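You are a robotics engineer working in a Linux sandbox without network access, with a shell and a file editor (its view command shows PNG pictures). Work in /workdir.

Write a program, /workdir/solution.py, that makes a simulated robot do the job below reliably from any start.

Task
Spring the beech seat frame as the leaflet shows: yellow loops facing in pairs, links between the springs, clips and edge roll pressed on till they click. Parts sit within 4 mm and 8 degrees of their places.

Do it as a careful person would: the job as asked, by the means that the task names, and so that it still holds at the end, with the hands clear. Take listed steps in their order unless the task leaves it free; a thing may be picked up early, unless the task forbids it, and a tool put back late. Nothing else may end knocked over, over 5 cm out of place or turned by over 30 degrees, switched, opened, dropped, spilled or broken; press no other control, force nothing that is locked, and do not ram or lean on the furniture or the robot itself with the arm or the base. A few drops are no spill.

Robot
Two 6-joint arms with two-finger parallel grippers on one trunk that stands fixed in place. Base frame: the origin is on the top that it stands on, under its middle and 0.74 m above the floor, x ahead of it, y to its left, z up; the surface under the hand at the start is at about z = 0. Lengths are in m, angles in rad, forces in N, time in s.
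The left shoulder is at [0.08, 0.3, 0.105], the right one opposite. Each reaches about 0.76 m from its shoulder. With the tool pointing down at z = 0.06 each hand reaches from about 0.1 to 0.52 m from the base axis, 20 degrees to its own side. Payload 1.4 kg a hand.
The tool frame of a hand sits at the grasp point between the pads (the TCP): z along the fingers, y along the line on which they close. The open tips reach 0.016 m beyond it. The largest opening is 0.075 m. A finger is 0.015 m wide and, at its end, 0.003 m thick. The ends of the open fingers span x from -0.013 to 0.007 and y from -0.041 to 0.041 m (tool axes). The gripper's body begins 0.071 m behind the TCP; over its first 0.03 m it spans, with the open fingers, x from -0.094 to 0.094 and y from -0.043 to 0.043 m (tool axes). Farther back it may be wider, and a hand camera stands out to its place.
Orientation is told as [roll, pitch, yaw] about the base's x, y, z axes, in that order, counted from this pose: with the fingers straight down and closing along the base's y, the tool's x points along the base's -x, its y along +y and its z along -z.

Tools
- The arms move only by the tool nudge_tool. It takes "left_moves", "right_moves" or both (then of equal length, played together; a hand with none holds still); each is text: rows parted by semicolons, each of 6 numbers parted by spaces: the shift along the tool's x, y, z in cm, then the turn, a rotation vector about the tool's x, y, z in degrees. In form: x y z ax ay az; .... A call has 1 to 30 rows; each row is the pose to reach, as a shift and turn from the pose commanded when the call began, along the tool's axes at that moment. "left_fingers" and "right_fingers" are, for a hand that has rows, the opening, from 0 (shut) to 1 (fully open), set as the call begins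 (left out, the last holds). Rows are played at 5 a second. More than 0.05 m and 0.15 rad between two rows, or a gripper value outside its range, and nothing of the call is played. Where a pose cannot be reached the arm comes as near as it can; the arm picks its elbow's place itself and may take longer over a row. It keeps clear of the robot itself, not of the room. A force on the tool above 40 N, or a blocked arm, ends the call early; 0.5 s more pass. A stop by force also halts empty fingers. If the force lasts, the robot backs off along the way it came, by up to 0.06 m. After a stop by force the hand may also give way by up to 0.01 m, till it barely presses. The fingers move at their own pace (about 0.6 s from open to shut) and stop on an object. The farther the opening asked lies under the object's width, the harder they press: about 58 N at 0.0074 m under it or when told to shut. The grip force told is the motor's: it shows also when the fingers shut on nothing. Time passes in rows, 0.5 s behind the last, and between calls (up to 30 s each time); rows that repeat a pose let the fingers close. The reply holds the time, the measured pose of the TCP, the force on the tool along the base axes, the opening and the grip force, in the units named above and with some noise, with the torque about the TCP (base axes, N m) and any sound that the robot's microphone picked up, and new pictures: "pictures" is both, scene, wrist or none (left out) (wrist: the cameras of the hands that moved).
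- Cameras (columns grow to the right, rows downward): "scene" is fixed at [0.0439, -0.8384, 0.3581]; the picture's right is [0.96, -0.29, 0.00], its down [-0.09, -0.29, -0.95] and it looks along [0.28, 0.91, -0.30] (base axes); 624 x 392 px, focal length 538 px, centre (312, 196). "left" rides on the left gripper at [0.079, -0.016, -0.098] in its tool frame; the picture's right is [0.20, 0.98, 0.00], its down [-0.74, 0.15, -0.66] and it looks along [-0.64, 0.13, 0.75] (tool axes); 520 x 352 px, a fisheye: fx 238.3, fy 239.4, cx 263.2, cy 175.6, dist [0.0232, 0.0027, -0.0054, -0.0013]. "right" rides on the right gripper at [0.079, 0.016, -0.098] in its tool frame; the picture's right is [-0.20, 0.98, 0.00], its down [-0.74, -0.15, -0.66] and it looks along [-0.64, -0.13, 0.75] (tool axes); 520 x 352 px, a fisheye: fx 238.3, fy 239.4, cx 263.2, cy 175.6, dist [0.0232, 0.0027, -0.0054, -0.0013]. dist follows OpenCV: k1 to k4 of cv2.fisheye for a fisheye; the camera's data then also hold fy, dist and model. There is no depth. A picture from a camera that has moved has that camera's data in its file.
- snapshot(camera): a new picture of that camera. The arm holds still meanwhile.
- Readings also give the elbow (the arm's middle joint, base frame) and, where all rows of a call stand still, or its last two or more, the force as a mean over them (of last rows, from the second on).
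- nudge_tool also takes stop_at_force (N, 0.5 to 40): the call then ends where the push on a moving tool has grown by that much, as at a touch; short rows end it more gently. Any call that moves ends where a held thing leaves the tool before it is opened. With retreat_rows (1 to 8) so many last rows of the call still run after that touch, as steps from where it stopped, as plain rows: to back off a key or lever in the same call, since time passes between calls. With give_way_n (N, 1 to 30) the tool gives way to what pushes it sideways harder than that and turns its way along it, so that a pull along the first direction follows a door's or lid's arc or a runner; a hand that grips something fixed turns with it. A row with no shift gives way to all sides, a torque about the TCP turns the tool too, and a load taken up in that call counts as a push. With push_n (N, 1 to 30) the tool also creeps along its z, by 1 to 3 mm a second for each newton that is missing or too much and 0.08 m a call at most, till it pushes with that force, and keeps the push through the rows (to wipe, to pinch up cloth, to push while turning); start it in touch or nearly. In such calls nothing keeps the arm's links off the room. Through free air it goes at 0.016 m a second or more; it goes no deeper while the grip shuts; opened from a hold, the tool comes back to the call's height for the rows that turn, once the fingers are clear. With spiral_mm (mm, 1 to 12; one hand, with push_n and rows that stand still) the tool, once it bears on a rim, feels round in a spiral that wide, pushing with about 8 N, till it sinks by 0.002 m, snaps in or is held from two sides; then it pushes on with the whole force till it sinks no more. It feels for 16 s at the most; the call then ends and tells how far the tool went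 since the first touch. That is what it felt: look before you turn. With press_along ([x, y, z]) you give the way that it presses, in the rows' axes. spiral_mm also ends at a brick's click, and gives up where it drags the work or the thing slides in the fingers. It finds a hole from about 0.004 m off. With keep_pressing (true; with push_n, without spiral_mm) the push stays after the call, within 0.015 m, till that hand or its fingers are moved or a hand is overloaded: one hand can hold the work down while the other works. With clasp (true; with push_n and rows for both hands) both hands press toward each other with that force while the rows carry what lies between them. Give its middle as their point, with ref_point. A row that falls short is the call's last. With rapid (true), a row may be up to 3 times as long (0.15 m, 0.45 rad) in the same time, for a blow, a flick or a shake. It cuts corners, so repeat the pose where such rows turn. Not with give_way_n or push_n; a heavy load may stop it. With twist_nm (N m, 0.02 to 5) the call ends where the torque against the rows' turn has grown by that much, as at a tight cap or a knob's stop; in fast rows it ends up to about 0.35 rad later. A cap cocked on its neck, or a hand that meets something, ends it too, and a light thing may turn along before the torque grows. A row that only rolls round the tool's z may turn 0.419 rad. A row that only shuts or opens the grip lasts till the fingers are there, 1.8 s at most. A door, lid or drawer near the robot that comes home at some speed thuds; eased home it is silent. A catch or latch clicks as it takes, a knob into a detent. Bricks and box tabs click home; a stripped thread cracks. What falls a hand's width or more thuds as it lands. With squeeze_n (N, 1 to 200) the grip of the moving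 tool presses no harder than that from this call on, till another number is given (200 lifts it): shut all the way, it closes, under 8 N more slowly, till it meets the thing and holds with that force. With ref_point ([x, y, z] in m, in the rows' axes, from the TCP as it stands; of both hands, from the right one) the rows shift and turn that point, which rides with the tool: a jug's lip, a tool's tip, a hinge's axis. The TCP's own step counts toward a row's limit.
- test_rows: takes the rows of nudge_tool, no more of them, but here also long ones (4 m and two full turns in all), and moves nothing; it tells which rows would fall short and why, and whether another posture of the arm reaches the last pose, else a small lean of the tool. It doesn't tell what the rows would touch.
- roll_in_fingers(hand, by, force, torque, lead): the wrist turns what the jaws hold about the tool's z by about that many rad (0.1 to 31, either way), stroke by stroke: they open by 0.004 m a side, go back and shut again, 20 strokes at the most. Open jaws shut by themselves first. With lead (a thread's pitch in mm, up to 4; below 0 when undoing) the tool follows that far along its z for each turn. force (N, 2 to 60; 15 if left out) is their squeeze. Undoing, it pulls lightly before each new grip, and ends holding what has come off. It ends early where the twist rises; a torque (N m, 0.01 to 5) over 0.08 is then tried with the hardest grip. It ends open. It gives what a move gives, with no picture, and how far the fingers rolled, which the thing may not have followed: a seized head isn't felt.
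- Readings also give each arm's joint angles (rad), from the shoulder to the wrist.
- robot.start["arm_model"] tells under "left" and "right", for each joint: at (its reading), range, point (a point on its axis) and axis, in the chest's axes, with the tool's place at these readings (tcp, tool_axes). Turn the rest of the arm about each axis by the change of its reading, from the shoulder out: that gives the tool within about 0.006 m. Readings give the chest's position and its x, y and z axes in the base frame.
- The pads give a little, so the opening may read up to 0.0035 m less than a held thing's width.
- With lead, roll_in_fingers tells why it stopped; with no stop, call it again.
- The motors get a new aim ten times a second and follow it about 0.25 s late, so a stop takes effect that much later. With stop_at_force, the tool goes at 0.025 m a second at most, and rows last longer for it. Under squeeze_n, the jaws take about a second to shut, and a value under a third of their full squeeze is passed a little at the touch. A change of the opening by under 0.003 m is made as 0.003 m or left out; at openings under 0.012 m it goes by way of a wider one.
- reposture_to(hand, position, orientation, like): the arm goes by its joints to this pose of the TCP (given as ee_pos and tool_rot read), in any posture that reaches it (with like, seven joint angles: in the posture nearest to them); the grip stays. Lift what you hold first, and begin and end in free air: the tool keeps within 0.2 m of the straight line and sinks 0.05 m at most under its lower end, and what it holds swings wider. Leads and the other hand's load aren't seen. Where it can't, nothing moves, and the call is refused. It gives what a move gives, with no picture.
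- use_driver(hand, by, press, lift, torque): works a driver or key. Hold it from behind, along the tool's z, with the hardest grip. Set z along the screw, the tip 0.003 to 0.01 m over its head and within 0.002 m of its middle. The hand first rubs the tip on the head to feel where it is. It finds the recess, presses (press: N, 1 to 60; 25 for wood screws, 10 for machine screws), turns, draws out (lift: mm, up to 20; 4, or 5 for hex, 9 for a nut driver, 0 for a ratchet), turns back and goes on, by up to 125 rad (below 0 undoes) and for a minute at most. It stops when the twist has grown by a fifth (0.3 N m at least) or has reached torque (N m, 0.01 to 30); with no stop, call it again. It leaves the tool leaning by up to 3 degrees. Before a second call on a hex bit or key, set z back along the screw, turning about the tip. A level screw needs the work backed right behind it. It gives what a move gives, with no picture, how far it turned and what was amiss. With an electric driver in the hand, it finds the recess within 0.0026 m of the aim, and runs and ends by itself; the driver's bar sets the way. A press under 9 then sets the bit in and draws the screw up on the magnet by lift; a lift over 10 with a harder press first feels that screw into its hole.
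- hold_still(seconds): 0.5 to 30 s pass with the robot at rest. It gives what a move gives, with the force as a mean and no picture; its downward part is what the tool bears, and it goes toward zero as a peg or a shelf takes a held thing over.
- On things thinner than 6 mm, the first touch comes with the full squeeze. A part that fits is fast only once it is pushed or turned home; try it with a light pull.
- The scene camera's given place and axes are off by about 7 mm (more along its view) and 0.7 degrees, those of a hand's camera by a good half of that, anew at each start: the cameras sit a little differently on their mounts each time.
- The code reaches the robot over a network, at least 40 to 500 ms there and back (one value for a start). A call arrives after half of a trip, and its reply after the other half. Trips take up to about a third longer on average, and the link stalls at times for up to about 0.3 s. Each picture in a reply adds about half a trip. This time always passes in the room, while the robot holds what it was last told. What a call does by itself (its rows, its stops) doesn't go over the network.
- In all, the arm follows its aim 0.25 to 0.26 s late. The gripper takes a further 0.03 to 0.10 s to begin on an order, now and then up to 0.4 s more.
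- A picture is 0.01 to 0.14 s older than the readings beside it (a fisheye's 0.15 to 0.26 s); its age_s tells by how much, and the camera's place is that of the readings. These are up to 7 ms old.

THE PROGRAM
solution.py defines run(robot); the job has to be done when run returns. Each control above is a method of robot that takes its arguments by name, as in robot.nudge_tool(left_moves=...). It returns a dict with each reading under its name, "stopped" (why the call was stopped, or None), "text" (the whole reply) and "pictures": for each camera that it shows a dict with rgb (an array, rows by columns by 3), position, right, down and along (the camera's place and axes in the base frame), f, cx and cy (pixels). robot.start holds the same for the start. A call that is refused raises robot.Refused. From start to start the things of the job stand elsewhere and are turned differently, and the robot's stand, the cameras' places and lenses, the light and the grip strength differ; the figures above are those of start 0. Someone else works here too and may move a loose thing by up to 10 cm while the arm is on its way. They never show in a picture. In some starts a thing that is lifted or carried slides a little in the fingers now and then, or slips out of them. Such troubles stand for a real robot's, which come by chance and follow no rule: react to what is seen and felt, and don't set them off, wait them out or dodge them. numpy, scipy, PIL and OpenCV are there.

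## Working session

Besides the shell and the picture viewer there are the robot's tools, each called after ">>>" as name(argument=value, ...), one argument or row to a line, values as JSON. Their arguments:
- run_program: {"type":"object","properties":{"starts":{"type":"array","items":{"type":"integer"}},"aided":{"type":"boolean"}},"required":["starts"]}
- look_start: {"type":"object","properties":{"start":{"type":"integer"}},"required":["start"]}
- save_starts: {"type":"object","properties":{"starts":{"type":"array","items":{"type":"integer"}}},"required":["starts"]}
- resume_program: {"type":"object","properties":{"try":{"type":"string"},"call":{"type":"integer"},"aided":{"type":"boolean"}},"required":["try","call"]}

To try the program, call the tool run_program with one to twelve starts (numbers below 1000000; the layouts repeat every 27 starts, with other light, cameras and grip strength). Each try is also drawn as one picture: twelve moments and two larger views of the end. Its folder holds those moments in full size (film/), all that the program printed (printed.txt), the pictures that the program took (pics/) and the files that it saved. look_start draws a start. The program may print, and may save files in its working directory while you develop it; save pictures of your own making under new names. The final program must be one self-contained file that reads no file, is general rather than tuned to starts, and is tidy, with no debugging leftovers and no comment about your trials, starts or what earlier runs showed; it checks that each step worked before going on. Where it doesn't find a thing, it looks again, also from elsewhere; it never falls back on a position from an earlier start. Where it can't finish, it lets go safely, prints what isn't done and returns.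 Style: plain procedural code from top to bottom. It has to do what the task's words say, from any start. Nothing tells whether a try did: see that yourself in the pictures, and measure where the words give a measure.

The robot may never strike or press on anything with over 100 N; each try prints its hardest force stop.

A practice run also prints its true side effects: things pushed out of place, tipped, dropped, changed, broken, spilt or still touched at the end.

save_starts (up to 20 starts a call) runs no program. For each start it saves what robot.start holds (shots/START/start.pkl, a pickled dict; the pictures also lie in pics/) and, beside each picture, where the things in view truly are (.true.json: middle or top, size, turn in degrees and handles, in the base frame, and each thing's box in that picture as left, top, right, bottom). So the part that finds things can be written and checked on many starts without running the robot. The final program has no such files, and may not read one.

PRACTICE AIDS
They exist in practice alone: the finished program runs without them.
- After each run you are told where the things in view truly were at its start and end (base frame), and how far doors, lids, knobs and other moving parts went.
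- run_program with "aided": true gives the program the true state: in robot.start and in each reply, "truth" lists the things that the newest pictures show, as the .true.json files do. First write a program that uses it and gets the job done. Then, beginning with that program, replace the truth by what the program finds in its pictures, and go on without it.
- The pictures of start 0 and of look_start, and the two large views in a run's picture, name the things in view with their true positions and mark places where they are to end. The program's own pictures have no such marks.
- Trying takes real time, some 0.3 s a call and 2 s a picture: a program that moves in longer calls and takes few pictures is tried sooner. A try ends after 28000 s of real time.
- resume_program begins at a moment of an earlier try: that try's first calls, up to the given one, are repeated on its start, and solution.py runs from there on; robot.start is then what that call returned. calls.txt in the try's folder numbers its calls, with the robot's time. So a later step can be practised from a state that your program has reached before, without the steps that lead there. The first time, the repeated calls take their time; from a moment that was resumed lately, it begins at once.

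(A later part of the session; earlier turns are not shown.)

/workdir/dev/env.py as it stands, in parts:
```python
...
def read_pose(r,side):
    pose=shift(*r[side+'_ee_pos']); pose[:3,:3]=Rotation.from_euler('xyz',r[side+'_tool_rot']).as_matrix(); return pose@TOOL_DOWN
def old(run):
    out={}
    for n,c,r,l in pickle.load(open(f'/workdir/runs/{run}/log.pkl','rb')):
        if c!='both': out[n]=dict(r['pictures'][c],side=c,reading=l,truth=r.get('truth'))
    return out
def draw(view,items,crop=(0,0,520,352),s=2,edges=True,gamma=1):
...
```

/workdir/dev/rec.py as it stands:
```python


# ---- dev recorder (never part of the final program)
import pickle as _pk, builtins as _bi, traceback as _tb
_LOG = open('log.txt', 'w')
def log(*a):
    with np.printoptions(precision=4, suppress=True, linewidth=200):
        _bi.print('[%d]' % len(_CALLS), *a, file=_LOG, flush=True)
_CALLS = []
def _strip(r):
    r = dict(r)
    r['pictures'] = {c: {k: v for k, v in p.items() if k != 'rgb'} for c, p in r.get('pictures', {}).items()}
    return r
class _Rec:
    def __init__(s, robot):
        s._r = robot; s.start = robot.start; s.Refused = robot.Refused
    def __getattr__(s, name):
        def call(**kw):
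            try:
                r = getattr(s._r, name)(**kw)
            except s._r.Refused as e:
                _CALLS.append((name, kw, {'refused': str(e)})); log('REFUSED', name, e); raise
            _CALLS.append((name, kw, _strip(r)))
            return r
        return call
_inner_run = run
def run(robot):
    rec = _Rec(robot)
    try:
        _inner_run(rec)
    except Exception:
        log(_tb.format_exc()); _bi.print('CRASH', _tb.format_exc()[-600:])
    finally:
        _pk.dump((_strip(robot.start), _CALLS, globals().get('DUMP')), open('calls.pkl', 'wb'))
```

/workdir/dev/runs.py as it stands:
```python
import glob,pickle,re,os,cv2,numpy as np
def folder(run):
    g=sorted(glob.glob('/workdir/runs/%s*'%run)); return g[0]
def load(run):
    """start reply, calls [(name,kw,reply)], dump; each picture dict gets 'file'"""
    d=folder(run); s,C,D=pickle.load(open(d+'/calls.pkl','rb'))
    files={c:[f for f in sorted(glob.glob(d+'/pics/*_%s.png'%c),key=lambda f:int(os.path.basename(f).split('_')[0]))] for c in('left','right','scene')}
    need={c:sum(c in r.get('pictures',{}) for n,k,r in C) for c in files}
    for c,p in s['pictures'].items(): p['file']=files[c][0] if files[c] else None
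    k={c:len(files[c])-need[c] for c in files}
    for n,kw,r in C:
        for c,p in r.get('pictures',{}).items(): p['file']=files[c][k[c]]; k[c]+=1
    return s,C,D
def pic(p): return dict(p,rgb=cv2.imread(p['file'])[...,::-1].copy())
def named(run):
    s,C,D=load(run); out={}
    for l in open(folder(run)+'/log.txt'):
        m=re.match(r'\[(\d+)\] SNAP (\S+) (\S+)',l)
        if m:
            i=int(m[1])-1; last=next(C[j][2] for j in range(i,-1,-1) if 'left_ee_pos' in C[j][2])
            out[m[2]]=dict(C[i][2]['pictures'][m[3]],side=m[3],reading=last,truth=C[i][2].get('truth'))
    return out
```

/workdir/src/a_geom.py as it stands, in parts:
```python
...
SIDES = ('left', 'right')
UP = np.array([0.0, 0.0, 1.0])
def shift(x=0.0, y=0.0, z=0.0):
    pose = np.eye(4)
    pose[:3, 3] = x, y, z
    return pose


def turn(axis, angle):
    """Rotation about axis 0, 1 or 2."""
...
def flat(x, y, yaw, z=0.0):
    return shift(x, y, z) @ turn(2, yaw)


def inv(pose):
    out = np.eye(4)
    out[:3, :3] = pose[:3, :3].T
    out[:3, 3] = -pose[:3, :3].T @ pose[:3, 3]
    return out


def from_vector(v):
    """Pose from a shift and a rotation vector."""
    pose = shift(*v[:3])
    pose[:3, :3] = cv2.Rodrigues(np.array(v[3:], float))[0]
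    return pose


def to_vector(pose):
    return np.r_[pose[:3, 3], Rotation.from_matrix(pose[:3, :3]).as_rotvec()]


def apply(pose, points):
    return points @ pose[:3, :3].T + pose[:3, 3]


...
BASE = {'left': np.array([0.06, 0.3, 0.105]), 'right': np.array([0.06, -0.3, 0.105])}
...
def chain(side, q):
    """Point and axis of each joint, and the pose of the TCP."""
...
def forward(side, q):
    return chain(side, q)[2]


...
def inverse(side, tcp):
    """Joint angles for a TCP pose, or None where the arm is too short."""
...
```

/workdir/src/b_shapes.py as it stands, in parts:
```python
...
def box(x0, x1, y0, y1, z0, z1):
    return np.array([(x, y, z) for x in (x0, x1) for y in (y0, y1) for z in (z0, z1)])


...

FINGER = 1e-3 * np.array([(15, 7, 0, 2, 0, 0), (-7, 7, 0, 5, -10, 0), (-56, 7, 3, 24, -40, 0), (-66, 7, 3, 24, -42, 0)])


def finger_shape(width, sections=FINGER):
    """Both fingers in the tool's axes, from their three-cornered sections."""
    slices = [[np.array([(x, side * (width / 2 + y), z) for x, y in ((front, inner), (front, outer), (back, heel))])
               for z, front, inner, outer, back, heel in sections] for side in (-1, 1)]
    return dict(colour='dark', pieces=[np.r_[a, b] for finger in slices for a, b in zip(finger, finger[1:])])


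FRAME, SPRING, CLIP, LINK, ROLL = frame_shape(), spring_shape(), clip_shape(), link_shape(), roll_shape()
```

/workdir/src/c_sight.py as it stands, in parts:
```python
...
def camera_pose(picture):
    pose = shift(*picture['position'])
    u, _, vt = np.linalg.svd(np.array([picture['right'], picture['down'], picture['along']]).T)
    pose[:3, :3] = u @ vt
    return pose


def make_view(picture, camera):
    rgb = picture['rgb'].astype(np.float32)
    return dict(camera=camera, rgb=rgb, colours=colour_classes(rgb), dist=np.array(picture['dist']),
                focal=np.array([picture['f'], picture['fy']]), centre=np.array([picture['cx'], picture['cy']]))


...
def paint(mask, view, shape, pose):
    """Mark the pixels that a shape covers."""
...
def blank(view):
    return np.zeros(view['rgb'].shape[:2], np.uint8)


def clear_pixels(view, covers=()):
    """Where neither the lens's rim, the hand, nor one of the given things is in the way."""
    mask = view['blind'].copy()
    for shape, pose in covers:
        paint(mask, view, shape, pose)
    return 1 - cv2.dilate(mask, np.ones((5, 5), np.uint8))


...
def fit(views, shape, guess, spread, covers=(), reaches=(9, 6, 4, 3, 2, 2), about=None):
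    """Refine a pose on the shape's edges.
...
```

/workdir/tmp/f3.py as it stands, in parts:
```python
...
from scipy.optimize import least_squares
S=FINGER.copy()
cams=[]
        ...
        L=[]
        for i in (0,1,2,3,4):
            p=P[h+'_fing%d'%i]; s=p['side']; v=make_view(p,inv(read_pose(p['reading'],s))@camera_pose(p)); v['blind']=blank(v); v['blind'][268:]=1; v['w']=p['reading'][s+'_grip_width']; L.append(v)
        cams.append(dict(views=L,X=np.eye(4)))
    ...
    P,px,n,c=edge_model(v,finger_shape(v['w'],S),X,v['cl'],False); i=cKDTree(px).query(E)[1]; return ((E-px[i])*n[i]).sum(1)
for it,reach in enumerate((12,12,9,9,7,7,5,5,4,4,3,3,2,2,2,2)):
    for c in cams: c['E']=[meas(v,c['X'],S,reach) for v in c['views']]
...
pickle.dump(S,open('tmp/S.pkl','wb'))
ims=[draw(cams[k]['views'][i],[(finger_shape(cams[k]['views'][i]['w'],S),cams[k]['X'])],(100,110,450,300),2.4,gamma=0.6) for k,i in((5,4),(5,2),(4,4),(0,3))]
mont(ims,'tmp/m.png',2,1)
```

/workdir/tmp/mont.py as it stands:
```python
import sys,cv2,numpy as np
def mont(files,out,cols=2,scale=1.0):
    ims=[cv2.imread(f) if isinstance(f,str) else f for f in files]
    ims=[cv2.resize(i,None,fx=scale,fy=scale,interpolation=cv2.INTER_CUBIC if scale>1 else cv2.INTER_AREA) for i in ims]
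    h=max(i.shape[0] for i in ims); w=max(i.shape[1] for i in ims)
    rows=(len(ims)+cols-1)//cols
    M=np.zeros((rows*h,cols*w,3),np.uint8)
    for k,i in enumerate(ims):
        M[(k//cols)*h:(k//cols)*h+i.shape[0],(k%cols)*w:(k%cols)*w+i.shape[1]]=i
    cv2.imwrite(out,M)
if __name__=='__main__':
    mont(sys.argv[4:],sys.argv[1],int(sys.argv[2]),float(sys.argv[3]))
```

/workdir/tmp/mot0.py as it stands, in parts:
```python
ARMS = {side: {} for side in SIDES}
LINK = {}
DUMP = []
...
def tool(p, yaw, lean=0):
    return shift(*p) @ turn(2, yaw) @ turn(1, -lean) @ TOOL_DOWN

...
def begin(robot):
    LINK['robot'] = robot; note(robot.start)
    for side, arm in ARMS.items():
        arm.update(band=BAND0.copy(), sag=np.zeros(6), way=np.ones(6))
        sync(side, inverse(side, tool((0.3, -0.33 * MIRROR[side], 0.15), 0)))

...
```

View /workdir/tmp/m.png

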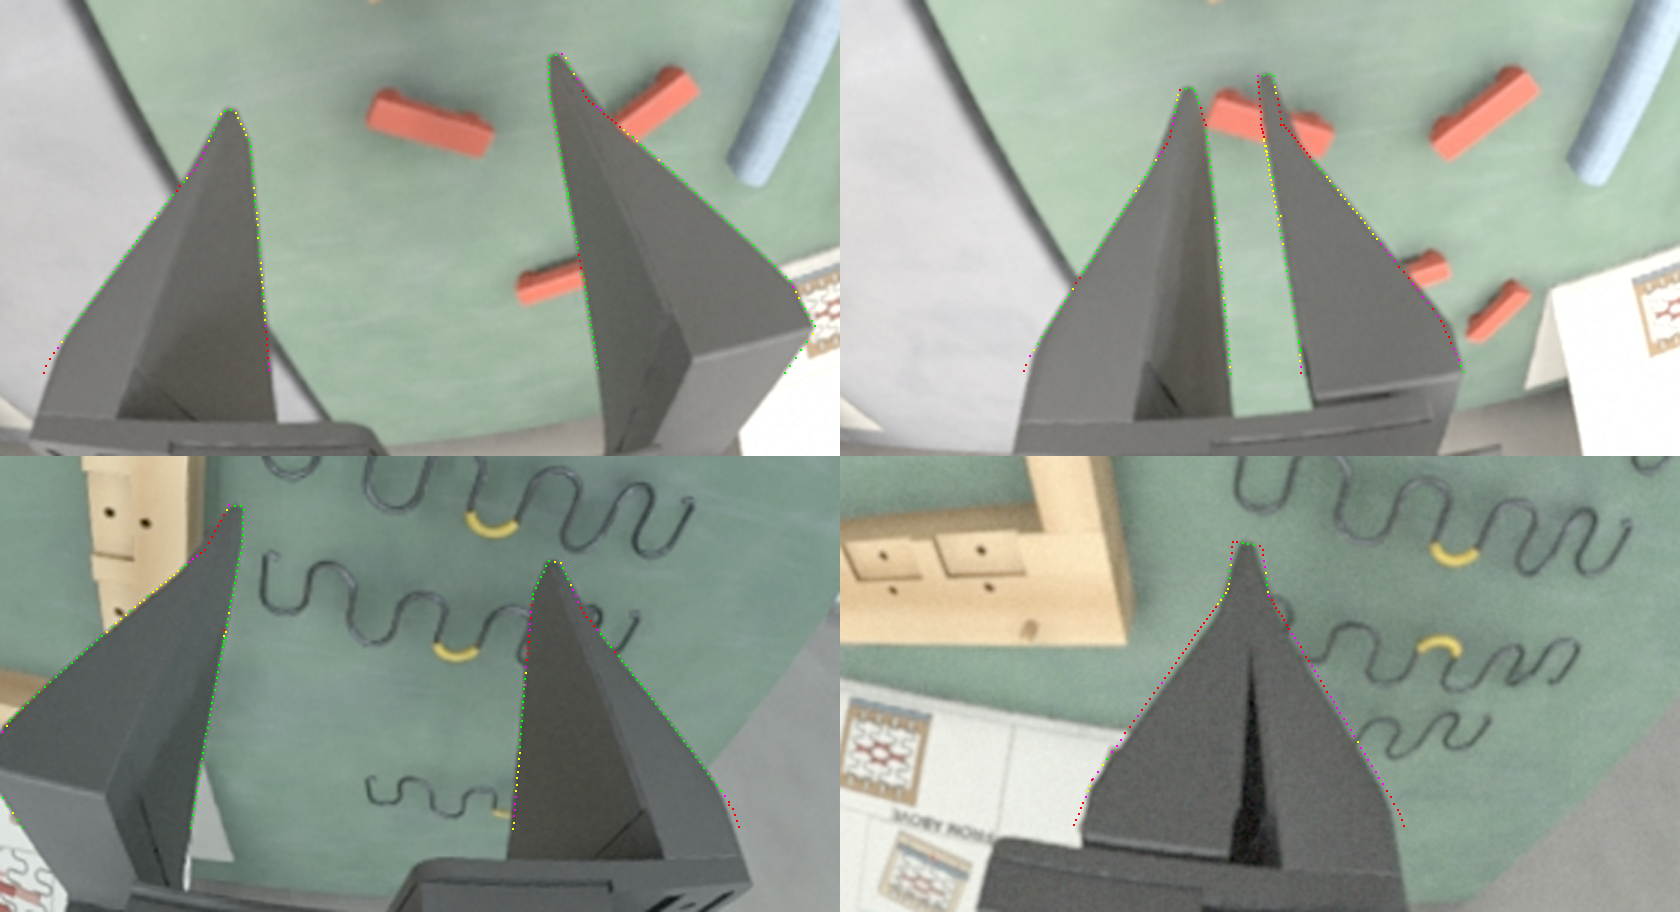

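```bash
cd /workdir && python3 - <<'EOF'
s=open('tmp/f3.py').read()
s=s.replace("S=FINGER.copy()","S=1e-3*np.array([(15,7,0,2.2,-2,0),(2,7,0.1,3.5,-13,0),(-12,7,0.5,7.5,-24,0.3),(-53,7,3.4,23,-56,2.2),(-62,7,3.6,24,-58,3)])")
s=s.replace('24','30').replace('(4,6)','(5,6)').replace('30+6*k:30+6*k','30+6*k:36+6*k').replace('30+6*k,30+6*k','30+6*k,36+6*k').replace('3.6,30,-58','3.6,24,-58').replace('7.5,-30','7.5,-24')
s=s.replace("for i in (0,1,2,3,4)","for i in (0,1,2,4)").replace("((5,4),(5,2),(4,4),(0,3))","((5,3),(5,2),(4,3),(0,1))").replace("(12,12,9,9,7,7,5,5,4,4,3,3,2,2,2,2)","(12,9,7,5,4,3,3,2,2,2,2,2)")
s=s.replace("v['blind'][268:]=1","v['blind'][255:]=1")
s=s.replace("H[:30,:30]+=np.eye(30)/0.002**2","H[:30,:30]+=np.eye(30)/0.003**2\n    for a in range(1,30,6): H[a,a]+=1/0.0002**2; g[a]+=(0.007-S.ravel()[a])/0.0002**2")
s=s.replace("2e-4","5e-4")
open('tmp/f3.py','w').write(s)
EOF
grep -n "30+6" tmp/f3.py | cut -c1-220; time python3 tmp/f3.py
```

```text
21:    n=30+6*len(cams); H=np.zeros((n,n)); g=np.zeros(n); R=[]
25:        for j in range(6): d=np.zeros(6); d[j]=5e-4 if j<3 else 2e-3; J[:,30+6*k+j]=(f(S,c,c['X']@from_vector(d))-r)/d[j]
27:        sl=slice(30+6*k,36+6*k); pr=1/np.array([.0023]*3+[.005]*3)**2; H[sl,sl]+=np.diag(pr); g[sl]-=pr*to_vector(c['X'])
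31:    for k,c in enumerate(cams): c['X']=c['X']@from_vector(d[30+6*k:36+6*k])
0 2.2765115499496584
1 0.5338525883853449
2 0.35609893500805945
3 0.2736920937895887
4 0.24346303194761176
5 0.22593732178210718
6 0.21491669118403728
7 0.21007996797563838
8 0.2040465474128856
9 0.20363257825374348
10 0.20411742478608574
11 0.20694147795440176
[[ 15.2    7.05   0.27   2.8   -2.93   0.05]
 [  4.04   7.1    0.1    5.02 -13.51   0.03]
 [-10.07   7.18   0.83   6.97 -26.08   0.66]
 [-53.81   7.02   3.6   25.18 -58.     2.76]
 [-62.29   7.     5.05  25.55 -62.14   9.45]]
[-1.22  1.15 -1.22 -1.37 -1.2   2.31]
[-1.82 -2.18  1.96 -0.72  4.67  1.95]
[-3.16 -0.8   4.28 -2.99  1.98  4.59]
[ 2.49 -0.17 -2.17  0.89  3.58 -5.77]
[ 0.47  0.65  0.31 -0.13  1.88  1.17]
[-0.28  0.09 -2.88 -0.28  6.25  7.  ]
[-3.7  -2.87  2.31  7.11  4.73  6.86]
[-0.51  1.37  4.18  6.22  0.79  3.75]
real	0m46.922s
user	0m56.181s
sys	0m0.486s
```

```bash
cd /workdir && python3 - <<'EOF'
import re
s=open('src/b_shapes.py').read()
a=s.index('FINGER = 1e-3'); b=s.index('def finger_shape')
s=s[:a]+'''FINGER = 1e-3 * np.array([(15.2, 7, 0.2, 2.8, -2.9, 0.1), (4.0, 7, 0.2, 4.7, -13.5, 0.1), (-10.1, 7, 0.8, 7.2, -26.1, 0.7),
                          (-53.8, 7, 3.6, 25.2, -58, 2.8), (-63.5, 7, 4.5, 25.5, -62, 4.5)])


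'''+s[b:]
open('src/b_shapes.py','w').write(s)
EOF
cat > tmp/f4.py <<'EOF'
exec(open('/workdir/dev/env.py').read())
R=[];ims=[]
for s in range(30):
    st=pickle.load(open(f'shots/{s}/start.pkl','rb'))
    for h in SIDES:
        p=st['pictures'][h]; M=inv(read_pose(st,h))@camera_pose(p); v=make_view(p,M); v['blind']=blank(v); v['blind'][245:]=1
        F=finger_shape(0.075)
        X,sh,k=fit([v],F,np.eye(4),[.003]*3+[.005]*3,reaches=(16,12,9,6,4,3,2,2),about=M); R.append(np.r_[to_vector(X)*1e3,sh])
        if sh<0.7: print(s,h,R[-1]); ims.append(draw(v,[(F,X)],(100,110,450,300),1.3))
R=np.array(R); print(R.mean(0),R.std(0),np.abs(R).max(0),sep='\n')
if ims: mont(ims[:8],'tmp/m.png',4,1)
EOF
time python3 tmp/f4.py
```

```text
[-1.44 -0.8   0.81  1.13  1.54  0.21  0.92]
[3.42 2.51 3.9  3.48 2.15 2.05 0.05]
[11.28  5.89  9.54  8.77  7.06  4.47  0.99]
real	0m4.471s
user	0m4.581s
sys	0m0.064s
```

```bash
cd /workdir && python3 - <<'EOF'
s=open('src/b_shapes.py').read()
a=s.index('FINGER = 1e-3'); b=s.index('def finger_shape')
s=s[:a]+'''FINGER = 1e-3 * np.array([(15.8, 6.3, 0.2, 2.8, -3.6, 0.1), (4.6, 6.3, 0.2, 4.7, -14.2, 0.1), (-9.5, 6.3, 0.8, 7.2, -26.8, 0.7),
                          (-53.2, 6.3, 3.6, 25.2, -58.7, 2.8), (-64.0, 6.3, 4.5, 25.5, -63.0, 4.5)])
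GRIPPER_BODY = dict(pieces=[box(-0.07, 0.007, -0.075, 0.075, -0.095, -0.0635)])


'''+s[b:]
open('src/b_shapes.py','w').write(s)
s=open('src/c_sight.py').read()
s=s.replace('''def clear_pixels(''','''def blind_spot(view, tool, width):
    """Pixels outside the lens's circle or taken up by the hand."""
    rows, columns = np.indices(view['rgb'].shape[:2])
    mask = (np.hypot(columns - view['centre'][0], rows - view['centre'][1]) > 1.07 * view['focal'][0]).astype(np.uint8)
    return paint(paint(mask, view, GRIPPER_BODY, tool), view, finger_shape(width), tool)


def clear_pixels(''')
open('src/c_sight.py','w').write(s)
EOF
cat >> dev/env.py <<'EOF'
def mount_of(p,width=0.075):
    M=inv(read_pose(p['reading'],p['side']))@camera_pose(p); v=make_view(p,M); v['blind']=blank(v); v['blind'][245:]=1
    X,sh,k=fit([v],finger_shape(width),np.eye(4),[.004]*3+[.004]*3,reaches=(16,12,9,6,4,3,2,2),about=M); return inv(X)@M
def start_pic(st,h): return dict(st['pictures'][h],side=h,reading=st)
def tview(p,M,T=None):
    T=read_pose(p['reading'],p['side']) if T is None else T
    v=make_view(p,T@M); v['tool']=T; v['blind']=blind_spot(v,T,p['reading'][p['side']+'_grip_width']); return v
EOF
cat > tmp/g1.py <<'EOF'
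exec(open('/workdir/dev/env.py').read())
ims=[]; OUT={}
for run in ('012_start0','012_start2','012_start4','012_start11'):
    P=old(run); M={h:mount_of(P[h[0]+'_fing4']) for h in SIDES}; OUT[run]=[]
    for n,p in P.items():
        if not any(k in n for k in('frame','lash','survey2','survey3')): continue
        t=[t for t in p['truth'] if 'frame' in t['name']]
        if not t: continue
        F=flat(*t[0]['centre'][:2],np.radians(t[0]['yaw']))@shift(0,0.01,0); h=p['side']; v=tview(p,M[h]); t0=time.time()
        X,sh,k=fit([v],FRAME,F,[.01]*3+[.05]*3,reaches=(24,18,12,9,6,4,3,2,2),about=v['tool'])
        E=inv(v['tool'])@F@inv(X)@v['tool']
        print(run[4:],n,t[0]['centre'][:2],'%.2f %d %.2fs'%(sh,k,time.time()-t0),to_vector(E)*1e3)
        OUT[run].append((n,h,v['tool'],np.delete(p['reading'][h+'_joint angles'],2),p['reading']['qcmd'],inv(v['tool'])@X,F,sh,k))
        if n in('l_frame1','r_frame2') : ims.append(draw(v,[(FRAME,X)],(0,0,520,280),1.6))
mont(ims[:6],'tmp/m.png',2,1); pickle.dump(OUT,open('tmp/framefits.pkl','wb'))
EOF
python3 tmp/g1.py > tmp/o.txt; head -40 tmp/o.txt; awk '{print $1,$2,$5}' tmp/o.txt | awk '$3<0.75' | tr '\n' ';'
```

```text
start0 l_survey2 [0.32, 0.131] 0.79 531 0.10s [-4.91 -0.26  0.93  7.13 -1.3  43.98]
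start0 l_survey3 [0.32, 0.131] 0.85 576 0.09s [ 0.16 -2.07  1.96  0.49  2.93 48.83]
start0 l_frame0 [0.32, 0.131] 0.92 667 0.09s [-1.59  0.93  2.65  6.66  2.65 34.02]
start0 l_frame1 [0.32, 0.131] 0.95 704 0.09s [ 0.91  0.36  0.96  6.27  5.22 42.21]
start0 l_frame2 [0.32, 0.131] 0.95 526 0.10s [-1.67  2.56  4.1   3.9   8.95 35.31]
start0 l_frame3 [0.32, 0.131] 0.93 652 0.09s [-0.24  1.16  2.24 -3.48  5.27 40.55]
start0 l_frame4 [0.32, 0.131] 0.98 472 0.09s [-1.17  2.22  1.68  9.43 -2.93 37.33]
start0 l_frame5 [0.32, 0.131] 0.99 497 0.08s [-0.88  1.33  0.34  8.37  9.99 40.87]
start0 l_frame6 [0.32, 0.131] 0.92 598 0.10s [-1.55  1.07  0.96 12.82 -4.55 38.84]
start0 l_frame7 [0.32, 0.131] 0.98 496 0.09s [ 0.15  0.93 -0.88 14.16 11.25 40.45]
start0 l_lash0 [0.32, 0.131] 0.79 439 0.09s [ 1.48 -1.4  -0.46  8.19  2.08 45.51]
start0 l_lash1 [0.32, 0.131] 0.94 480 0.09s [-0.21  0.9  -0.16 11.68  2.53 39.53]
start0 l_lash2 [0.32, 0.131] 0.88 468 0.09s [-0.2  -0.24  0.07 10.6   3.98 44.18]
start0 l_lash3 [0.32, 0.131] 0.94 487 0.09s [-0.34  0.99  0.18 13.45  4.06 37.27]
start0 r_survey2 [0.32, 0.131] 0.70 297 0.08s [-11.18  -6.94  -8.07  67.94 -32.51  41.72]
start0 r_survey3 [0.32, 0.131] 0.82 442 0.09s [ -7.45  14.81  -6.63 -15.94 -89.1   13.93]
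start0 r_frame0 [0.32, 0.131] 0.89 651 0.10s [  6.69  19.14   1.72 -62.46 -36.6   15.18]
start0 r_frame1 [0.32, 0.131] 0.87 475 0.09s [-19.36  10.22   4.41  20.81 -70.15  17.23]
start0 r_frame2 [0.32, 0.131] 0.95 681 0.09s [  5.31  19.13   0.77 -62.27 -48.11  14.56]
start0 r_frame3 [0.32, 0.131] 0.94 668 0.09s [-19.46   8.28   2.19  31.91 -70.23  21.98]
start0 r_frame4 [0.32, 0.131] 0.97 488 0.09s [  1.61  14.89  -4.78 -47.96 -59.46   9.32]
start0 r_frame5 [0.32, 0.131] 0.89 393 0.09s [-14.16   3.64  -2.76  47.69 -61.03  16.79]
start0 r_lash0 [0.32, 0.131] 0.90 593 0.09s [ -7.46  15.32  -0.94 -11.4  -83.22  14.14]
start0 r_lash1 [0.32, 0.131] 0.89 557 0.09s [ -8.11  13.75  -1.73 -14.13 -87.67  19.86]
start0 r_lash2 [0.32, 0.131] 0.88 567 0.09s [ -7.96  14.96  -1.27 -11.49 -87.    15.08]
start0 r_lash3 [0.32, 0.131] 0.89 580 0.09s [ -7.69  13.55  -0.4  -14.29 -86.17  19.38]
start2 l_survey2 [0.357, 0.053] 0.93 581 0.09s [ 1.01 -1.18  7.15 44.46  0.76 63.19]
start2 l_survey3 [0.357, 0.053] 0.89 597 0.08s [ 3.81  5.73  3.5  -4.   40.59 50.98]
start2 l_frame0 [0.309, 0.033] 0.98 436 0.08s [ 7.4   2.08  6.38 35.28 29.99 41.92]
start2 l_frame1 [0.309, 0.033] 1.00 488 0.08s [  0.94   7.41   6.07 -26.02  35.7   48.7 ]
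start2 l_frame2 [0.309, 0.033] 0.81 405 0.08s [ 1.22  2.12  4.28 39.49 20.7  43.36]
start2 l_frame3 [0.309, 0.033] 1.00 425 0.08s [ -0.2    3.86   3.12 -12.63  38.    46.76]
start2 l_frame4 [0.309, 0.033] 0.88 599 0.09s [ 6.25  5.7   2.8  28.63 37.92 36.97]
start2 l_frame5 [0.309, 0.033] 0.99 557 0.09s [ -2.3    6.93   2.14 -25.82  25.28  44.84]
start2 l_frame6 [0.309, 0.033] 0.99 495 0.09s [ 7.78  7.35  4.49 19.82 45.31 38.98]
start2 l_frame7 [0.309, 0.033] 0.99 645 0.09s [ -3.91   8.81   4.63 -37.84  19.27  45.46]
start2 l_lash0 [0.309, 0.033] 0.99 394 0.09s [ 0.81  4.68  2.6  -0.9  39.91 44.78]
start2 l_lash1 [0.309, 0.033] 0.99 414 0.09s [ 0.5   6.28  2.29 -0.16 37.47 40.22]
start2 l_lash2 [0.309, 0.033] 0.99 409 0.09s [ 0.67  4.79  2.17 -0.36 38.65 46.94]
start2 l_lash3 [0.309, 0.033] 0.99 403 0.10s [ 0.62  6.29  2.61  0.29 40.63 38.2 ]
start0 r_survey2 0.70;
```

View /workdir/tmp/m.png

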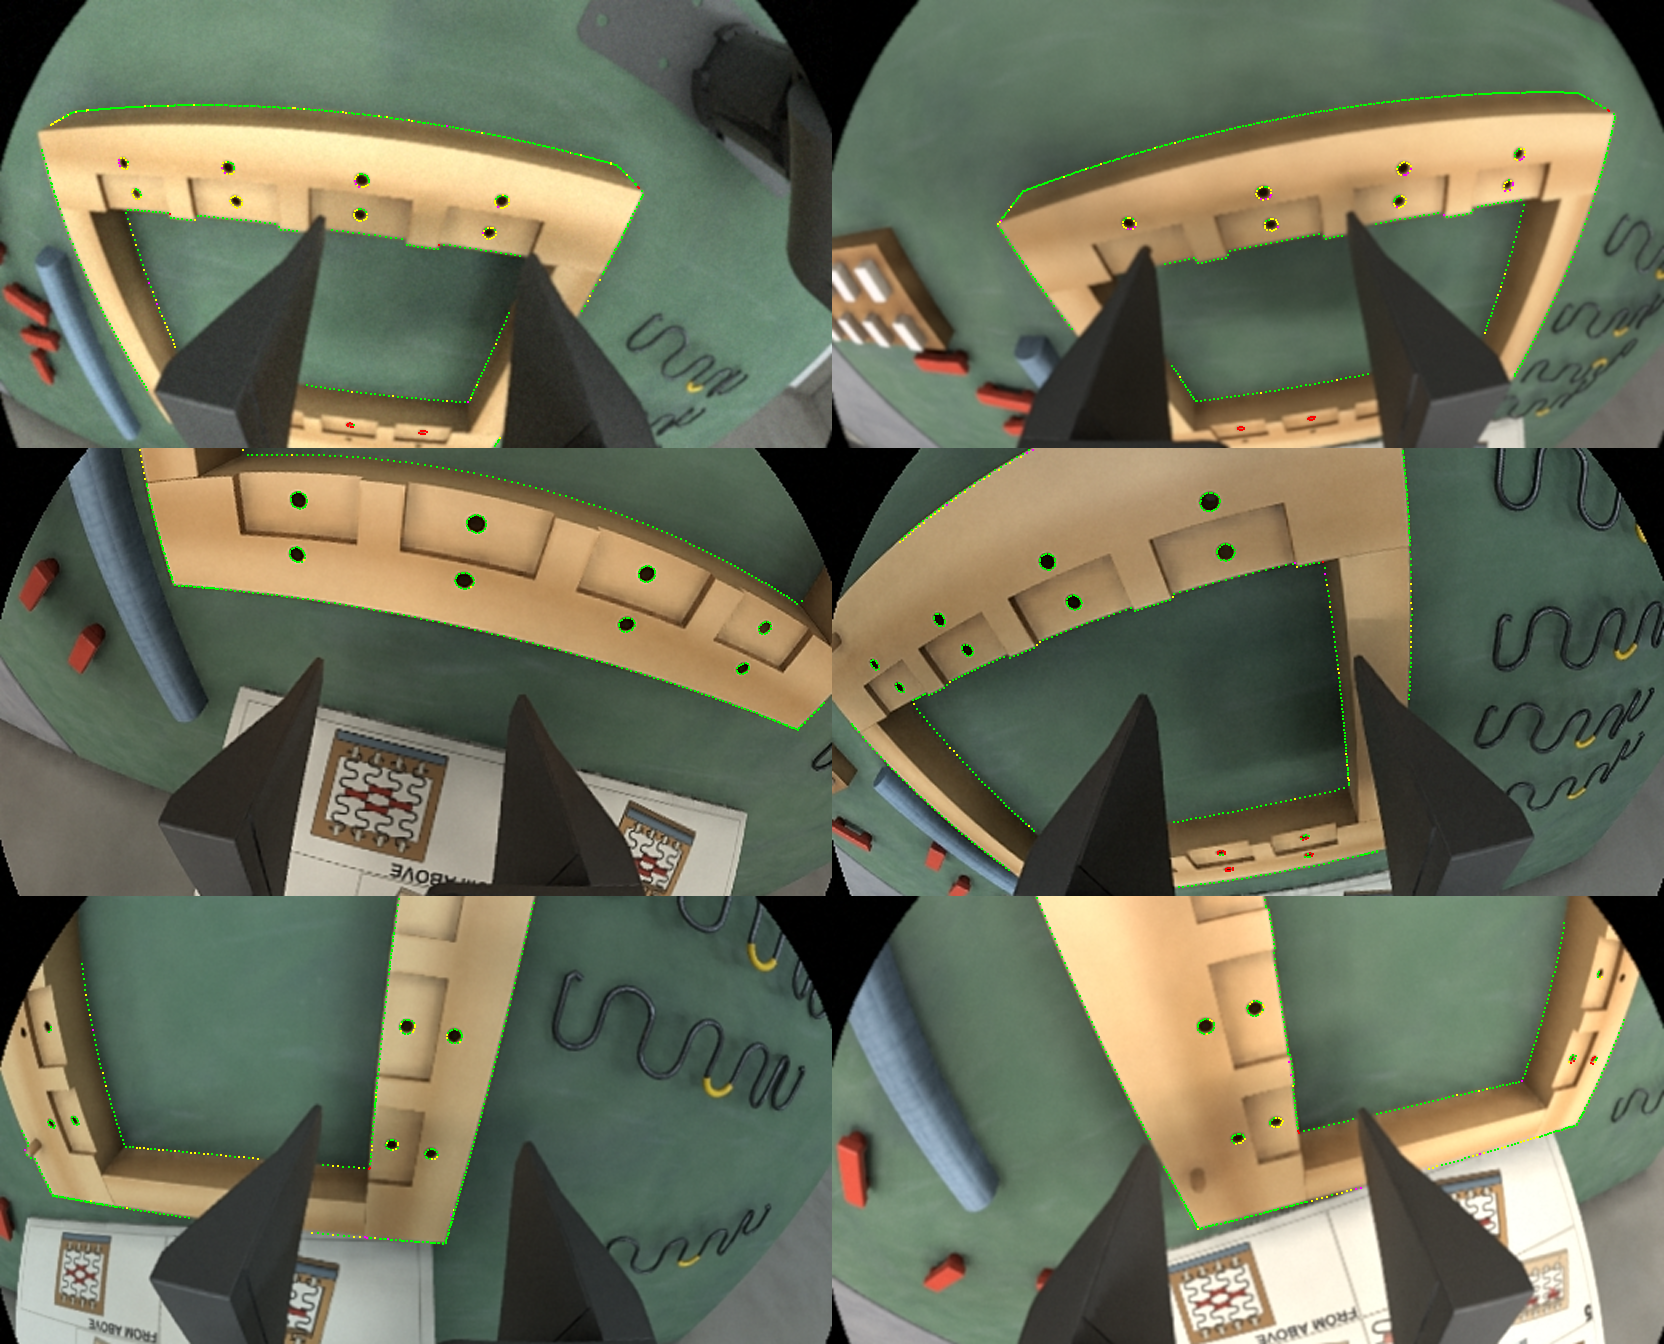

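```bash
cd /workdir
cat > tmp/k1.py <<'EOF'
exec(open('/workdir/dev/env.py').read())
from scipy.optimize import least_squares
OUT=pickle.load(open('tmp/framefits.pkl','rb'))
def torque(h,q):
    P,A,T=chain(h,q); masses=[((P[1]+P[2])/2,1.0,1),((P[2]+P[3])/2,0.9,2),(P[4],0.7,3),(apply(T,np.array([-0.044,0,-0.1])),0.8,5)]
    return np.array([sum(m*9.81*np.cross(A[j],c-P[j])@-UP for c,m,k in masses if k>=j) for j in range(6)])
for model in ('off','off+sag','off+sag+lash','off+sag+lash+tool','off+sag+lash+base','off+sag+lash+gain'):
  print(model)
  for run,L in OUT.items():
    for h in SIDES:
        O=[o for o in L if o[1]==h and not(run.endswith('t2') and 'l_survey' in o[0])]
        Q=[inverse(h,o[2]) for o in O]; G=[torque(h,q) for q in Q]; W=[np.clip((o[4]-q)/np.array([3,6,5,6,4,4])*1e3,-1,1) for o,q in zip(O,Q)]
        def f(x,show=False):
            R=[]
            for o,q,g,w in zip(O,Q,G,W):
                qq=q+x[:6]
                if 'sag' in model: qq=qq+x[6:12]*g
                if 'lash' in model: qq=qq-x[12:18]*w
                if 'gain' in model: qq=qq+x[18:24]*(q-[0,0.3,1.5,1.2,1.57,0])
                T=forward(h,qq)
                if 'tool' in model: T=T@from_vector(x[18:24])
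                if 'base' in model: T=shift(*BASE[h])@from_vector(x[18:24])@shift(*-BASE[h])@T
                Tt=o[6]@turn(2,x[24])@inv(o[5]); e=to_vector(inv(T)@Tt); R.append(e)
            R=np.array(R)
            if show: return R
            return np.r_[(R/[.0005,.0005,.0005,.003,.003,.003]).ravel(),x[:6]/0.05,x[6:12]/0.01,x[12:18]/0.01,x[18:24]/np.r_[[.005]*3,[.02]*3],x[24]/0.005]
        x=least_squares(f,np.zeros(25)).x; R=f(x,True)
        print(' ',run[9:].ljust(2),h[0],len(O),'rms',R.std(0)*1e3,*(('off',(x[:6]*1e3).round(),'sag',x[7:11]*1e3,'lash',(x[12:18]*1e3).round(1)) if model=='off+sag+lash' else (x[18:24]*1e3,) if model.count('+')>2 else ()))
EOF
python3 tmp/k1.py
```

```text
off
  0  l 14 rms [0.9  1.11 1.34 4.11 3.33 3.75]
  0  r 12 rms [1.73 2.26 3.26 4.21 5.99 3.23]
  2  l 12 rms [1.3  1.73 1.31 4.59 3.84 3.62]
  2  r 12 rms [1.45 2.11 2.81 4.83 4.67 3.34]
  4  l 16 rms [1.42 1.18 1.47 5.8  4.36 3.59]
  4  r 10 rms [1.05 1.13 0.85 4.51 3.34 3.46]
  11 l 14 rms [0.95 1.66 2.37 3.38 3.95 3.05]
  11 r 16 rms [1.65 1.76 3.13 5.29 7.08 3.31]
off+sag
  0  l 14 rms [0.78 0.92 1.2  4.57 4.06 3.74]
  0  r 12 rms [1.77 2.18 2.14 4.6  5.21 3.42]
  2  l 12 rms [1.36 1.67 0.95 4.29 4.85 3.6 ]
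  2  r 12 rms [1.19 1.79 1.36 3.51 5.66 3.43]
  4  l 16 rms [1.34 1.13 1.23 6.11 4.94 3.42]
  4  r 10 rms [0.79 1.04 0.83 3.96 3.43 3.35]
  11 l 14 rms [0.81 1.44 1.41 3.51 4.41 3.18]
  11 r 16 rms [1.62 1.57 1.83 4.77 6.94 3.27]
off+sag+lash
  0  l 14 rms [0.79 0.62 1.17 4.97 3.6  2.76] off [ -0.   7.  57.  -3.  -9. -50.] sag [ -0.57 -11.74  11.08  13.88] lash [ 1.7 -0.8 -0.3  0.6 -2.3  2. ]
  0  r 12 rms [1.81 2.02 1.88 4.84 5.51 3.37] off [ 26. -63.  69. -86. -11.  21.] sag [ 3.72 -6.02 15.31 32.95] lash [ 0.3 -2.6  1.1  2.7 -0.2  3.2]
  2  l 12 rms [1.25 1.4  0.93 4.53 4.81 1.84] off [-13.  40.   5.  33.   3. -36.] sag [-1.29 -5.82  6.13  1.07] lash [ 2.9  0.4  0.6  0.7 -0.3  0.8]
  2  r 12 rms [1.21 1.71 1.38 3.15 5.26 2.52] off [ 17. -42. 155. -50.   2.   3.] sag [  3.09 -25.47   4.08  37.99] lash [ 2.7  0.2  0.9 -0.1  2.9  2.6]
  4  l 16 rms [1.32 1.06 1.1  6.24 4.24 2.72] off [ 10.  29.  -9.  20.  29. -31.] sag [-1.03 -2.12  8.44 10.19] lash [ 0.9  2.   0.5 -0.3 -1.5  1.2]
  4  r 10 rms [0.36 0.54 0.73 3.72 3.12 1.09] off [-10.  13.  43.  12.   1. -13.] sag [-0.2  -9.66 11.22 15.64] lash [ 3.5  1.2 -0.5 -0.4  1.6  1. ]
  11 l 14 rms [0.78 1.39 1.42 3.61 4.36 2.65] off [ 14. -32. 126. -32.  11.  22.] sag [  2.04 -20.44   8.68  34.33] lash [-0.5  0.3  0.4  0.1  1.6  3.1]
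  11 r 16 rms [1.59 1.51 1.81 4.72 6.39 2.32] off [ 29. -42. 153. -57.  -4. -86.] sag [  3.15 -26.28  18.03  28.14] lash [2.2 0.9 0.  1.3 1.2 2.3]
off+sag+lash+tool
  0  l 14 rms [0.52 0.67 1.1  4.89 2.98 2.73] [-1.21  0.02 -2.19  1.4   3.71  7.01]
  0  r 12 rms [1.16 1.54 1.26 5.76 3.26 4.25] [  1.96   0.54 -12.89   3.39 -14.55   2.82]
  2  l 12 rms [0.91 1.44 0.91 3.68 4.09 2.07] [-1.51 -0.01 -6.53  5.07 -0.5   5.1 ]
  2  r 12 rms [1.05 1.32 1.44 6.29 4.01 2.31] [ -0.9   -0.42  -2.75   1.8  -12.75   1.03]
  4  l 16 rms [1.32 1.05 1.09 6.21 3.96 2.68] [-0.72  0.17 -0.79  1.72  0.77  4.15]
  4  r 10 rms [0.28 0.54 0.54 2.77 2.28 1.28] [-1.8   0.34  0.19 -0.71 -1.81 -1.89]
  11 l 14 rms [0.55 1.2  1.42 4.47 3.74 2.43] [-0.94  0.52 -2.2  -4.1  -9.11 -3.51]
  11 r 16 rms [1.4  1.45 1.83 5.84 5.83 2.35] [ -0.7   -1.04  -3.4   -1.9   -4.32 -10.8 ]
off+sag+lash+base
  0  l 14 rms [0.52 0.57 0.46 2.12 2.44 2.54] [  1.19  -2.54  -2.57   1.16 -22.77   1.69]
  0  r 12 rms [0.44 0.6  0.82 3.13 3.   1.37] [-14.98  -4.16   4.92  10.2  -20.52   0.37]
  2  l 12 rms [0.41 0.44 0.15 1.61 2.11 1.2 ] [ 10.5   -0.16  -5.25   0.6  -18.84   0.07]
  2  r 12 rms [0.27 0.55 0.31 3.07 1.56 0.99] [-10.42  -0.53  -2.39  -4.17 -18.01  -0.78]
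  4  l 16 rms [0.47 0.43 0.2  2.27 1.64 1.8 ] [  5.87  -1.64  -1.8    1.57 -19.63  -1.14]
  4  r 10 rms [0.23 0.43 0.3  2.47 1.44 0.83] [ 3.4   1.41 -2.51 -9.08 -4.78 -1.44]
  11 l 14 rms [0.4  0.51 0.34 2.47 2.44 1.17] [ -3.65   3.63   0.76   3.21 -23.48  -0.66]
  11 r 16 rms [0.38 0.63 1.05 2.43 3.06 1.64] [-14.04   1.47   1.43   3.35 -20.2   -0.51]
off+sag+lash+gain
  0  l 14 rms [0.69 0.56 1.15 4.93 3.92 2.69] [ -1.33   0.38   4.05   2.52 -18.51  -1.27]
  0  r 12 rms [0.68 1.26 1.61 5.91 8.05 3.76] [ 14.34   1.06 -19.44 -34.16 -32.06   3.01]
  2  l 12 rms [0.72 0.59 0.85 4.06 5.03 3.11] [-17.21  -0.83  14.16  21.67  -9.14  -1.63]
  2  r 12 rms [0.66 1.01 1.56 4.05 6.47 3.46] [  9.99  -4.18  -8.19   8.22 -36.72   1.41]
  4  l 16 rms [0.98 0.54 1.06 5.49 4.62 4.04] [-10.44   6.23   4.46  15.39 -20.79   1.31]
  4  r 10 rms [0.25 0.45 0.72 3.62 3.18 1.07] [ -2.15   3.     2.56   9.12 -20.75  -1.41]
  11 l 14 rms [0.59 1.12 1.49 3.67 4.3  2.94] [  8.49  -3.29  -3.59  -6.83 -38.79   0.94]
  11 r 16 rms [0.68 0.95 1.75 4.28 6.37 4.54] [ 13.    -2.33 -13.48 -25.38 -31.59  -1.36]
```

```bash
cd /workdir && cat > tmp/k2.py <<'EOF'
exec(open('/workdir/dev/env.py').read())
from scipy.optimize import least_squares
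OUT=pickle.load(open('tmp/framefits.pkl','rb'))
for run,L in OUT.items():
    for h in SIDES:
        g=[o[4]-inverse(h,o[2]) for o in L if o[1]==h and 'lash' in o[0]]
        if len(g)==4: print(run,h,'band',((g[1]-g[0])/2*1e3).round(),((g[3]-g[2])/2*1e3*[1,-1,1,-1,1,-1]).round(),'mid',(np.mean(g,0)*1e3).round())
def lever(h,q):
    P,A,T=chain(h,q); c=apply(T,np.array([-0.044,0,-0.1])); return np.array([np.cross(A[j],c-P[j])@-UP for j in range(6)])
for model in ('off+base','off+sag+base','off+sag+lash+base'):
  print(model)
  for run,L in OUT.items():
    for h in SIDES:
        O=[o for o in L if o[1]==h and not(run.endswith('t2') and 'l_survey' in o[0])]
        Q=[inverse(h,o[2]) for o in O]; G=[lever(h,q) for q in Q]; W=[np.clip((o[4]-q)/np.array([3,6,5,6,4,4])*1e3,-1,1) for o,q in zip(O,Q)]
        def f(x,show=False):
            R=[]
            for o,q,g,w in zip(O,Q,G,W):
                qq=q+x[:6]
                if 'sag' in model: qq=qq+x[6:12]*g
                if 'lash' in model: qq=qq-x[12:18]*w
                T=forward(h,qq)
                T=shift(*BASE[h])@from_vector(x[18:24])@shift(*-BASE[h])@T
                Tt=o[6]@turn(2,x[24])@inv(o[5]); e=to_vector(inv(T)@Tt); R.append(e)
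            R=np.array(R)
            if show: return R
            return np.r_[(R/[.0005,.0005,.0005,.002,.002,.002]).ravel(),x[:6]/0.05,x[6:12]/0.05,x[12:18]/0.01,x[18:24]/np.r_[[.015]*3,[.02]*3],x[24]/0.005]
        x=least_squares(f,np.zeros(25)).x; R=f(x,True)
        print(' ',run[9:].ljust(2),h[0],'rms',(R.std(0)*1e3).round(1),*(('off',(x[:6]*1e3).round(),'sag',(x[7:11]*1e3).round(),'lash',(x[12:18]*1e3).round(1),'base',(x[18:24]*1e3).round()) if 'lash' in model else ()))
EOF
python3 tmp/k2.py
```

```text
012_start0 left band [ 3.  7. 12. 10.  7.  4.] [ 5. 12.  9.  8.  7.  5.] mid [-3. -2. -3.  0. -1. -3.]
012_start0 right band [ 7. 13. 13.  7.  8. 11.] [ 6. 20. 15. 12.  7.  9.] mid [-2. -1. -4. -0.  1.  0.]
012_start2 left band [ 6. 13.  8.  8.  9.  6.] [ 6. 17.  8.  5.  9.  6.] mid [-3. -0. -5.  0. -0. -3.]
012_start2 right band [ 4. 21.  5. 12.  7.  9.] [ 7. 16.  7.  8. 10.  7.] mid [ 2. -3.  0. -0.  1.  2.]
012_start4 left band [ 8. 13. 17.  6. 10.  9.] [ 3. 11.  6.  7.  8.  8.] mid [ 2. -4.  4. -4. -2.  1.]
012_start4 right band [ 3. 17. 12.  5.  9.  4.] [ 6. 20.  6.  7.  8.  9.] mid [-2. -0.  2. -4.  0. -2.]
012_start11 left band [ 3. 14.  7. 14.  6.  4.] [ 5. 13.  9.  9.  7.  7.] mid [-1. -3. -1. -2. -2. -2.]
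012_start11 right band [ 5. 13. 15.  8. 10.  9.] [ 5. 12.  4.  3.  8.  7.] mid [ 2. -2.  7. -7. -0.  4.]
off+base
  0  l rms [0.6 0.7 0.6 2.1 2.5 3.3]
  0  r rms [0.7 0.8 1.1 4.6 4.6 3.2]
  2  l rms [0.8 0.7 0.4 1.9 2.5 3.4]
  2  r rms [0.6 0.8 0.5 3.6 3.7 3.2]
  4  l rms [0.5 0.7 0.4 3.1 1.9 3.1]
  4  r rms [0.6 0.8 0.5 3.2 2.6 2.5]
  11 l rms [0.7 0.6 0.6 3.6 3.7 2.4]
  11 r rms [0.5 1.  1.3 2.8 3.9 3. ]
off+sag+base
  0  l rms [0.6 0.7 0.5 1.9 2.2 3.3]
  0  r rms [0.6 0.7 1.1 4.  3.3 3.1]
  2  l rms [0.7 0.6 0.3 1.6 2.1 3.4]
  2  r rms [0.4 0.7 0.4 3.  2.7 3.1]
  4  l rms [0.5 0.6 0.3 2.8 1.9 3.1]
  4  r rms [0.6 0.8 0.4 2.9 2.  2.5]
  11 l rms [0.5 0.6 0.4 3.1 2.6 2.4]
  11 r rms [0.5 0.9 1.2 2.3 3.2 3. ]
off+sag+lash+base
  0  l rms [0.5 0.6 0.5 1.6 2.1 2.4] off [-11.   8.   2.  10. -21. -52.] sag [ 25. -10.  35.  -2.] lash [1.7 0.7 0.4 0.4 0.7 1.7] base [  1.  -3.  -3.  -1. -24.   2.]
  0  r rms [0.5 0.5 0.9 3.5 3.  1.4] off [ -2.  21.   4. -94. -24.  16.] sag [ 14.   2.  92. 190.] lash [ 3.  -1.1 -0.6  2.5  3.1  0.6] base [-17.  -3.   4.  10. -21.  -0.]
  2  l rms [0.5 0.4 0.2 1.5 2.1 1.1] off [  2.   7.  -6.  47.  -9. -40.] sag [23. -6. 49.  5.] lash [ 2.6  0.6 -0.1  0.1  1.1  1.6] base [ 11.   1.  -6.   1. -19.  -0.]
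  2  r rms [0.3 0.6 0.3 3.2 1.7 0.9] off [ -7.   9.  -2. -35. -14.   7.] sag [ 21. -36.   5. 142.] lash [3.4 0.2 0.3 0.4 3.9 0.7] base [-11.  -0.  -3.  -5. -19.  -1.]
  4  l rms [0.5 0.4 0.2 2.1 1.6 1.7] off [  7.  12.  14.  23.  21. -30.] sag [ 12. -46.  41.  17.] lash [ 2.   1.   0.7 -0.8  1.9  1.1] base [  6.  -2.  -2.   2. -20.  -1.]
  4  r rms [0.3 0.4 0.3 2.7 1.5 0.7] off [ -8.  -9.   3.  25. -10. -10.] sag [ 14. -20.  72.  60.] lash [2.5 1.3 0.5 0.4 1.2 1.1] base [  4.   1.  -3. -11.  -5.  -1.]
  11 l rms [0.4 0.5 0.4 2.5 2.5 1.2] off [  4.   8.  15. -32.  -7.  25.] sag [ 21. -29.  87. 141.] lash [ 2.   0.8  0.4 -0.2  3.2  1.2] base [ -4.   4.   0.   3. -24.  -1.]
  11 r rms [0.4 0.7 1.1 2.  2.9 1.6] off [ -7.  18.   8. -54. -16. -84.] sag [ 16. -60. 125. 131.] lash [3.1 0.1 0.3 0.8 2.3 0.8] base [-15.   3.   0.   4. -22.  -1.]
```

```bash
cd /workdir
cat > tmp/e3.py <<'EOF'

def probe(h, poses):
    start = inv(forward(h, ARMS[h]['command']))
    rows = [to_vector(start @ p) * np.repeat([100, 180 / np.pi], 3) for p in poses]
    try: return LINK['robot'].test_rows(**{h + '_moves': '; '.join(' '.join('%.4f' % x for x in row) for row in rows)})['text']
    except Exception as e: return 'ERR ' + str(e)

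def run(robot):
    begin(robot); h = 'left'
    for yaw in (0, 45, 90, 110, -45, -90):
        for lean in (-30, -15, 0, 15):
            for z in (0.02, 0.05, 0.1):
                P = [tool((0.06 + r, 0.3, z), np.radians(yaw), np.radians(lean)) for r in np.arange(0.24, 0.055, -0.01)]
                DUMP.append(('col', yaw, lean, z, P, probe(h, P)))
    for yaw in (0, -45, -90, -135):
        for z in (0.03, 0.1):
            for y in (0.05, -0.05):
                P = [tool((x, y, z), np.radians(yaw), 0) for x in np.arange(0.24, 0.035, -0.01)]
                DUMP.append(('mast', yaw, y, z, P, probe(h, P)))
EOF
cat src/a_geom.py tmp/mot0.py tmp/e3.py dev/rec.py > solution.py; python3 tmp/dry.py 0
```

```text
90
```

>>> run_program(
  starts=[81],
)

```text
start 81: the program ran to its end; ended at 7 s after 90 calls; force stops 0; side effects: none; picture: runs/015_start81/film.png
truly, at the start (base frame, m): beech seat frame middle [0.32, 0.131, 0.022], turned 102.0 degrees; zigzag spring middle [0.255, 0.474, 0.01], turned -8.0 degrees; zigzag spring middle [0.339, 0.472, 0.01], turned 0.0 degrees; zigzag spring middle [0.431, 0.491, 0.01], turned -179.0 degrees; zigzag spring middle [0.503, 0.458, 0.01], turned -2.0 degrees; spring link middle [0.356, -0.218, 0.01], turned -91.0 degrees; spring link middle [0.413, -0.17, 0.01], turned -102.0 degrees; spring link middle [0.471, -0.177, 0.01], turned -76.0 degrees; spring link middle [0.548, -0.21, 0.01], turned 174.0 degrees; spring clip middle [0.242, -0.203, 0.019], turned -91.0 degrees; spring clip middle [0.241, -0.249, 0.019], turned -91.0 degrees; spring clip middle [0.24, -0.295, 0.019], turned -91.0 degrees; spring clip middle [0.24, -0.341, 0.019], turned -91.0 degrees; spring clip middle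 [0.298, -0.204, 0.019], turned -91.0 degrees; spring clip middle [0.297, -0.25, 0.019], turned -91.0 degrees; spring clip middle [0.296, -0.296, 0.019], turned -91.0 degrees
truly, at the end (base frame, m): beech seat frame middle [0.32, 0.131, 0.022], turned 102.0 degrees; zigzag spring middle [0.255, 0.474, 0.01], turned -8.0 degrees; zigzag spring middle [0.339, 0.472, 0.01], turned 0.0 degrees; zigzag spring middle [0.431, 0.491, 0.01], turned -179.0 degrees; zigzag spring middle [0.503, 0.458, 0.01], turned -2.0 degrees; spring link middle [0.356, -0.218, 0.01], turned -91.0 degrees; spring link middle [0.413, -0.17, 0.01], turned -102.0 degrees; spring link middle [0.471, -0.177, 0.01], turned -76.0 degrees; spring link middle [0.548, -0.21, 0.01], turned 174.0 degrees; spring clip middle [0.242, -0.203, 0.019], turned -91.0 degrees; spring clip middle [0.241, -0.249, 0.019], turned -91.0 degrees; spring clip middle [0.24, -0.295, 0.019], turned -91.0 degrees; spring clip middle [0.24, -0.341, 0.019], turned -91.0 degrees; spring clip middle [0.298, -0.204, 0.019], turned -91.0 degrees; spring clip middle [0.297, -0.25, 0.019], turned -91.0 degrees; spring clip middle [0.296, -0.296, 0.019], turned -91.0 degrees
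```

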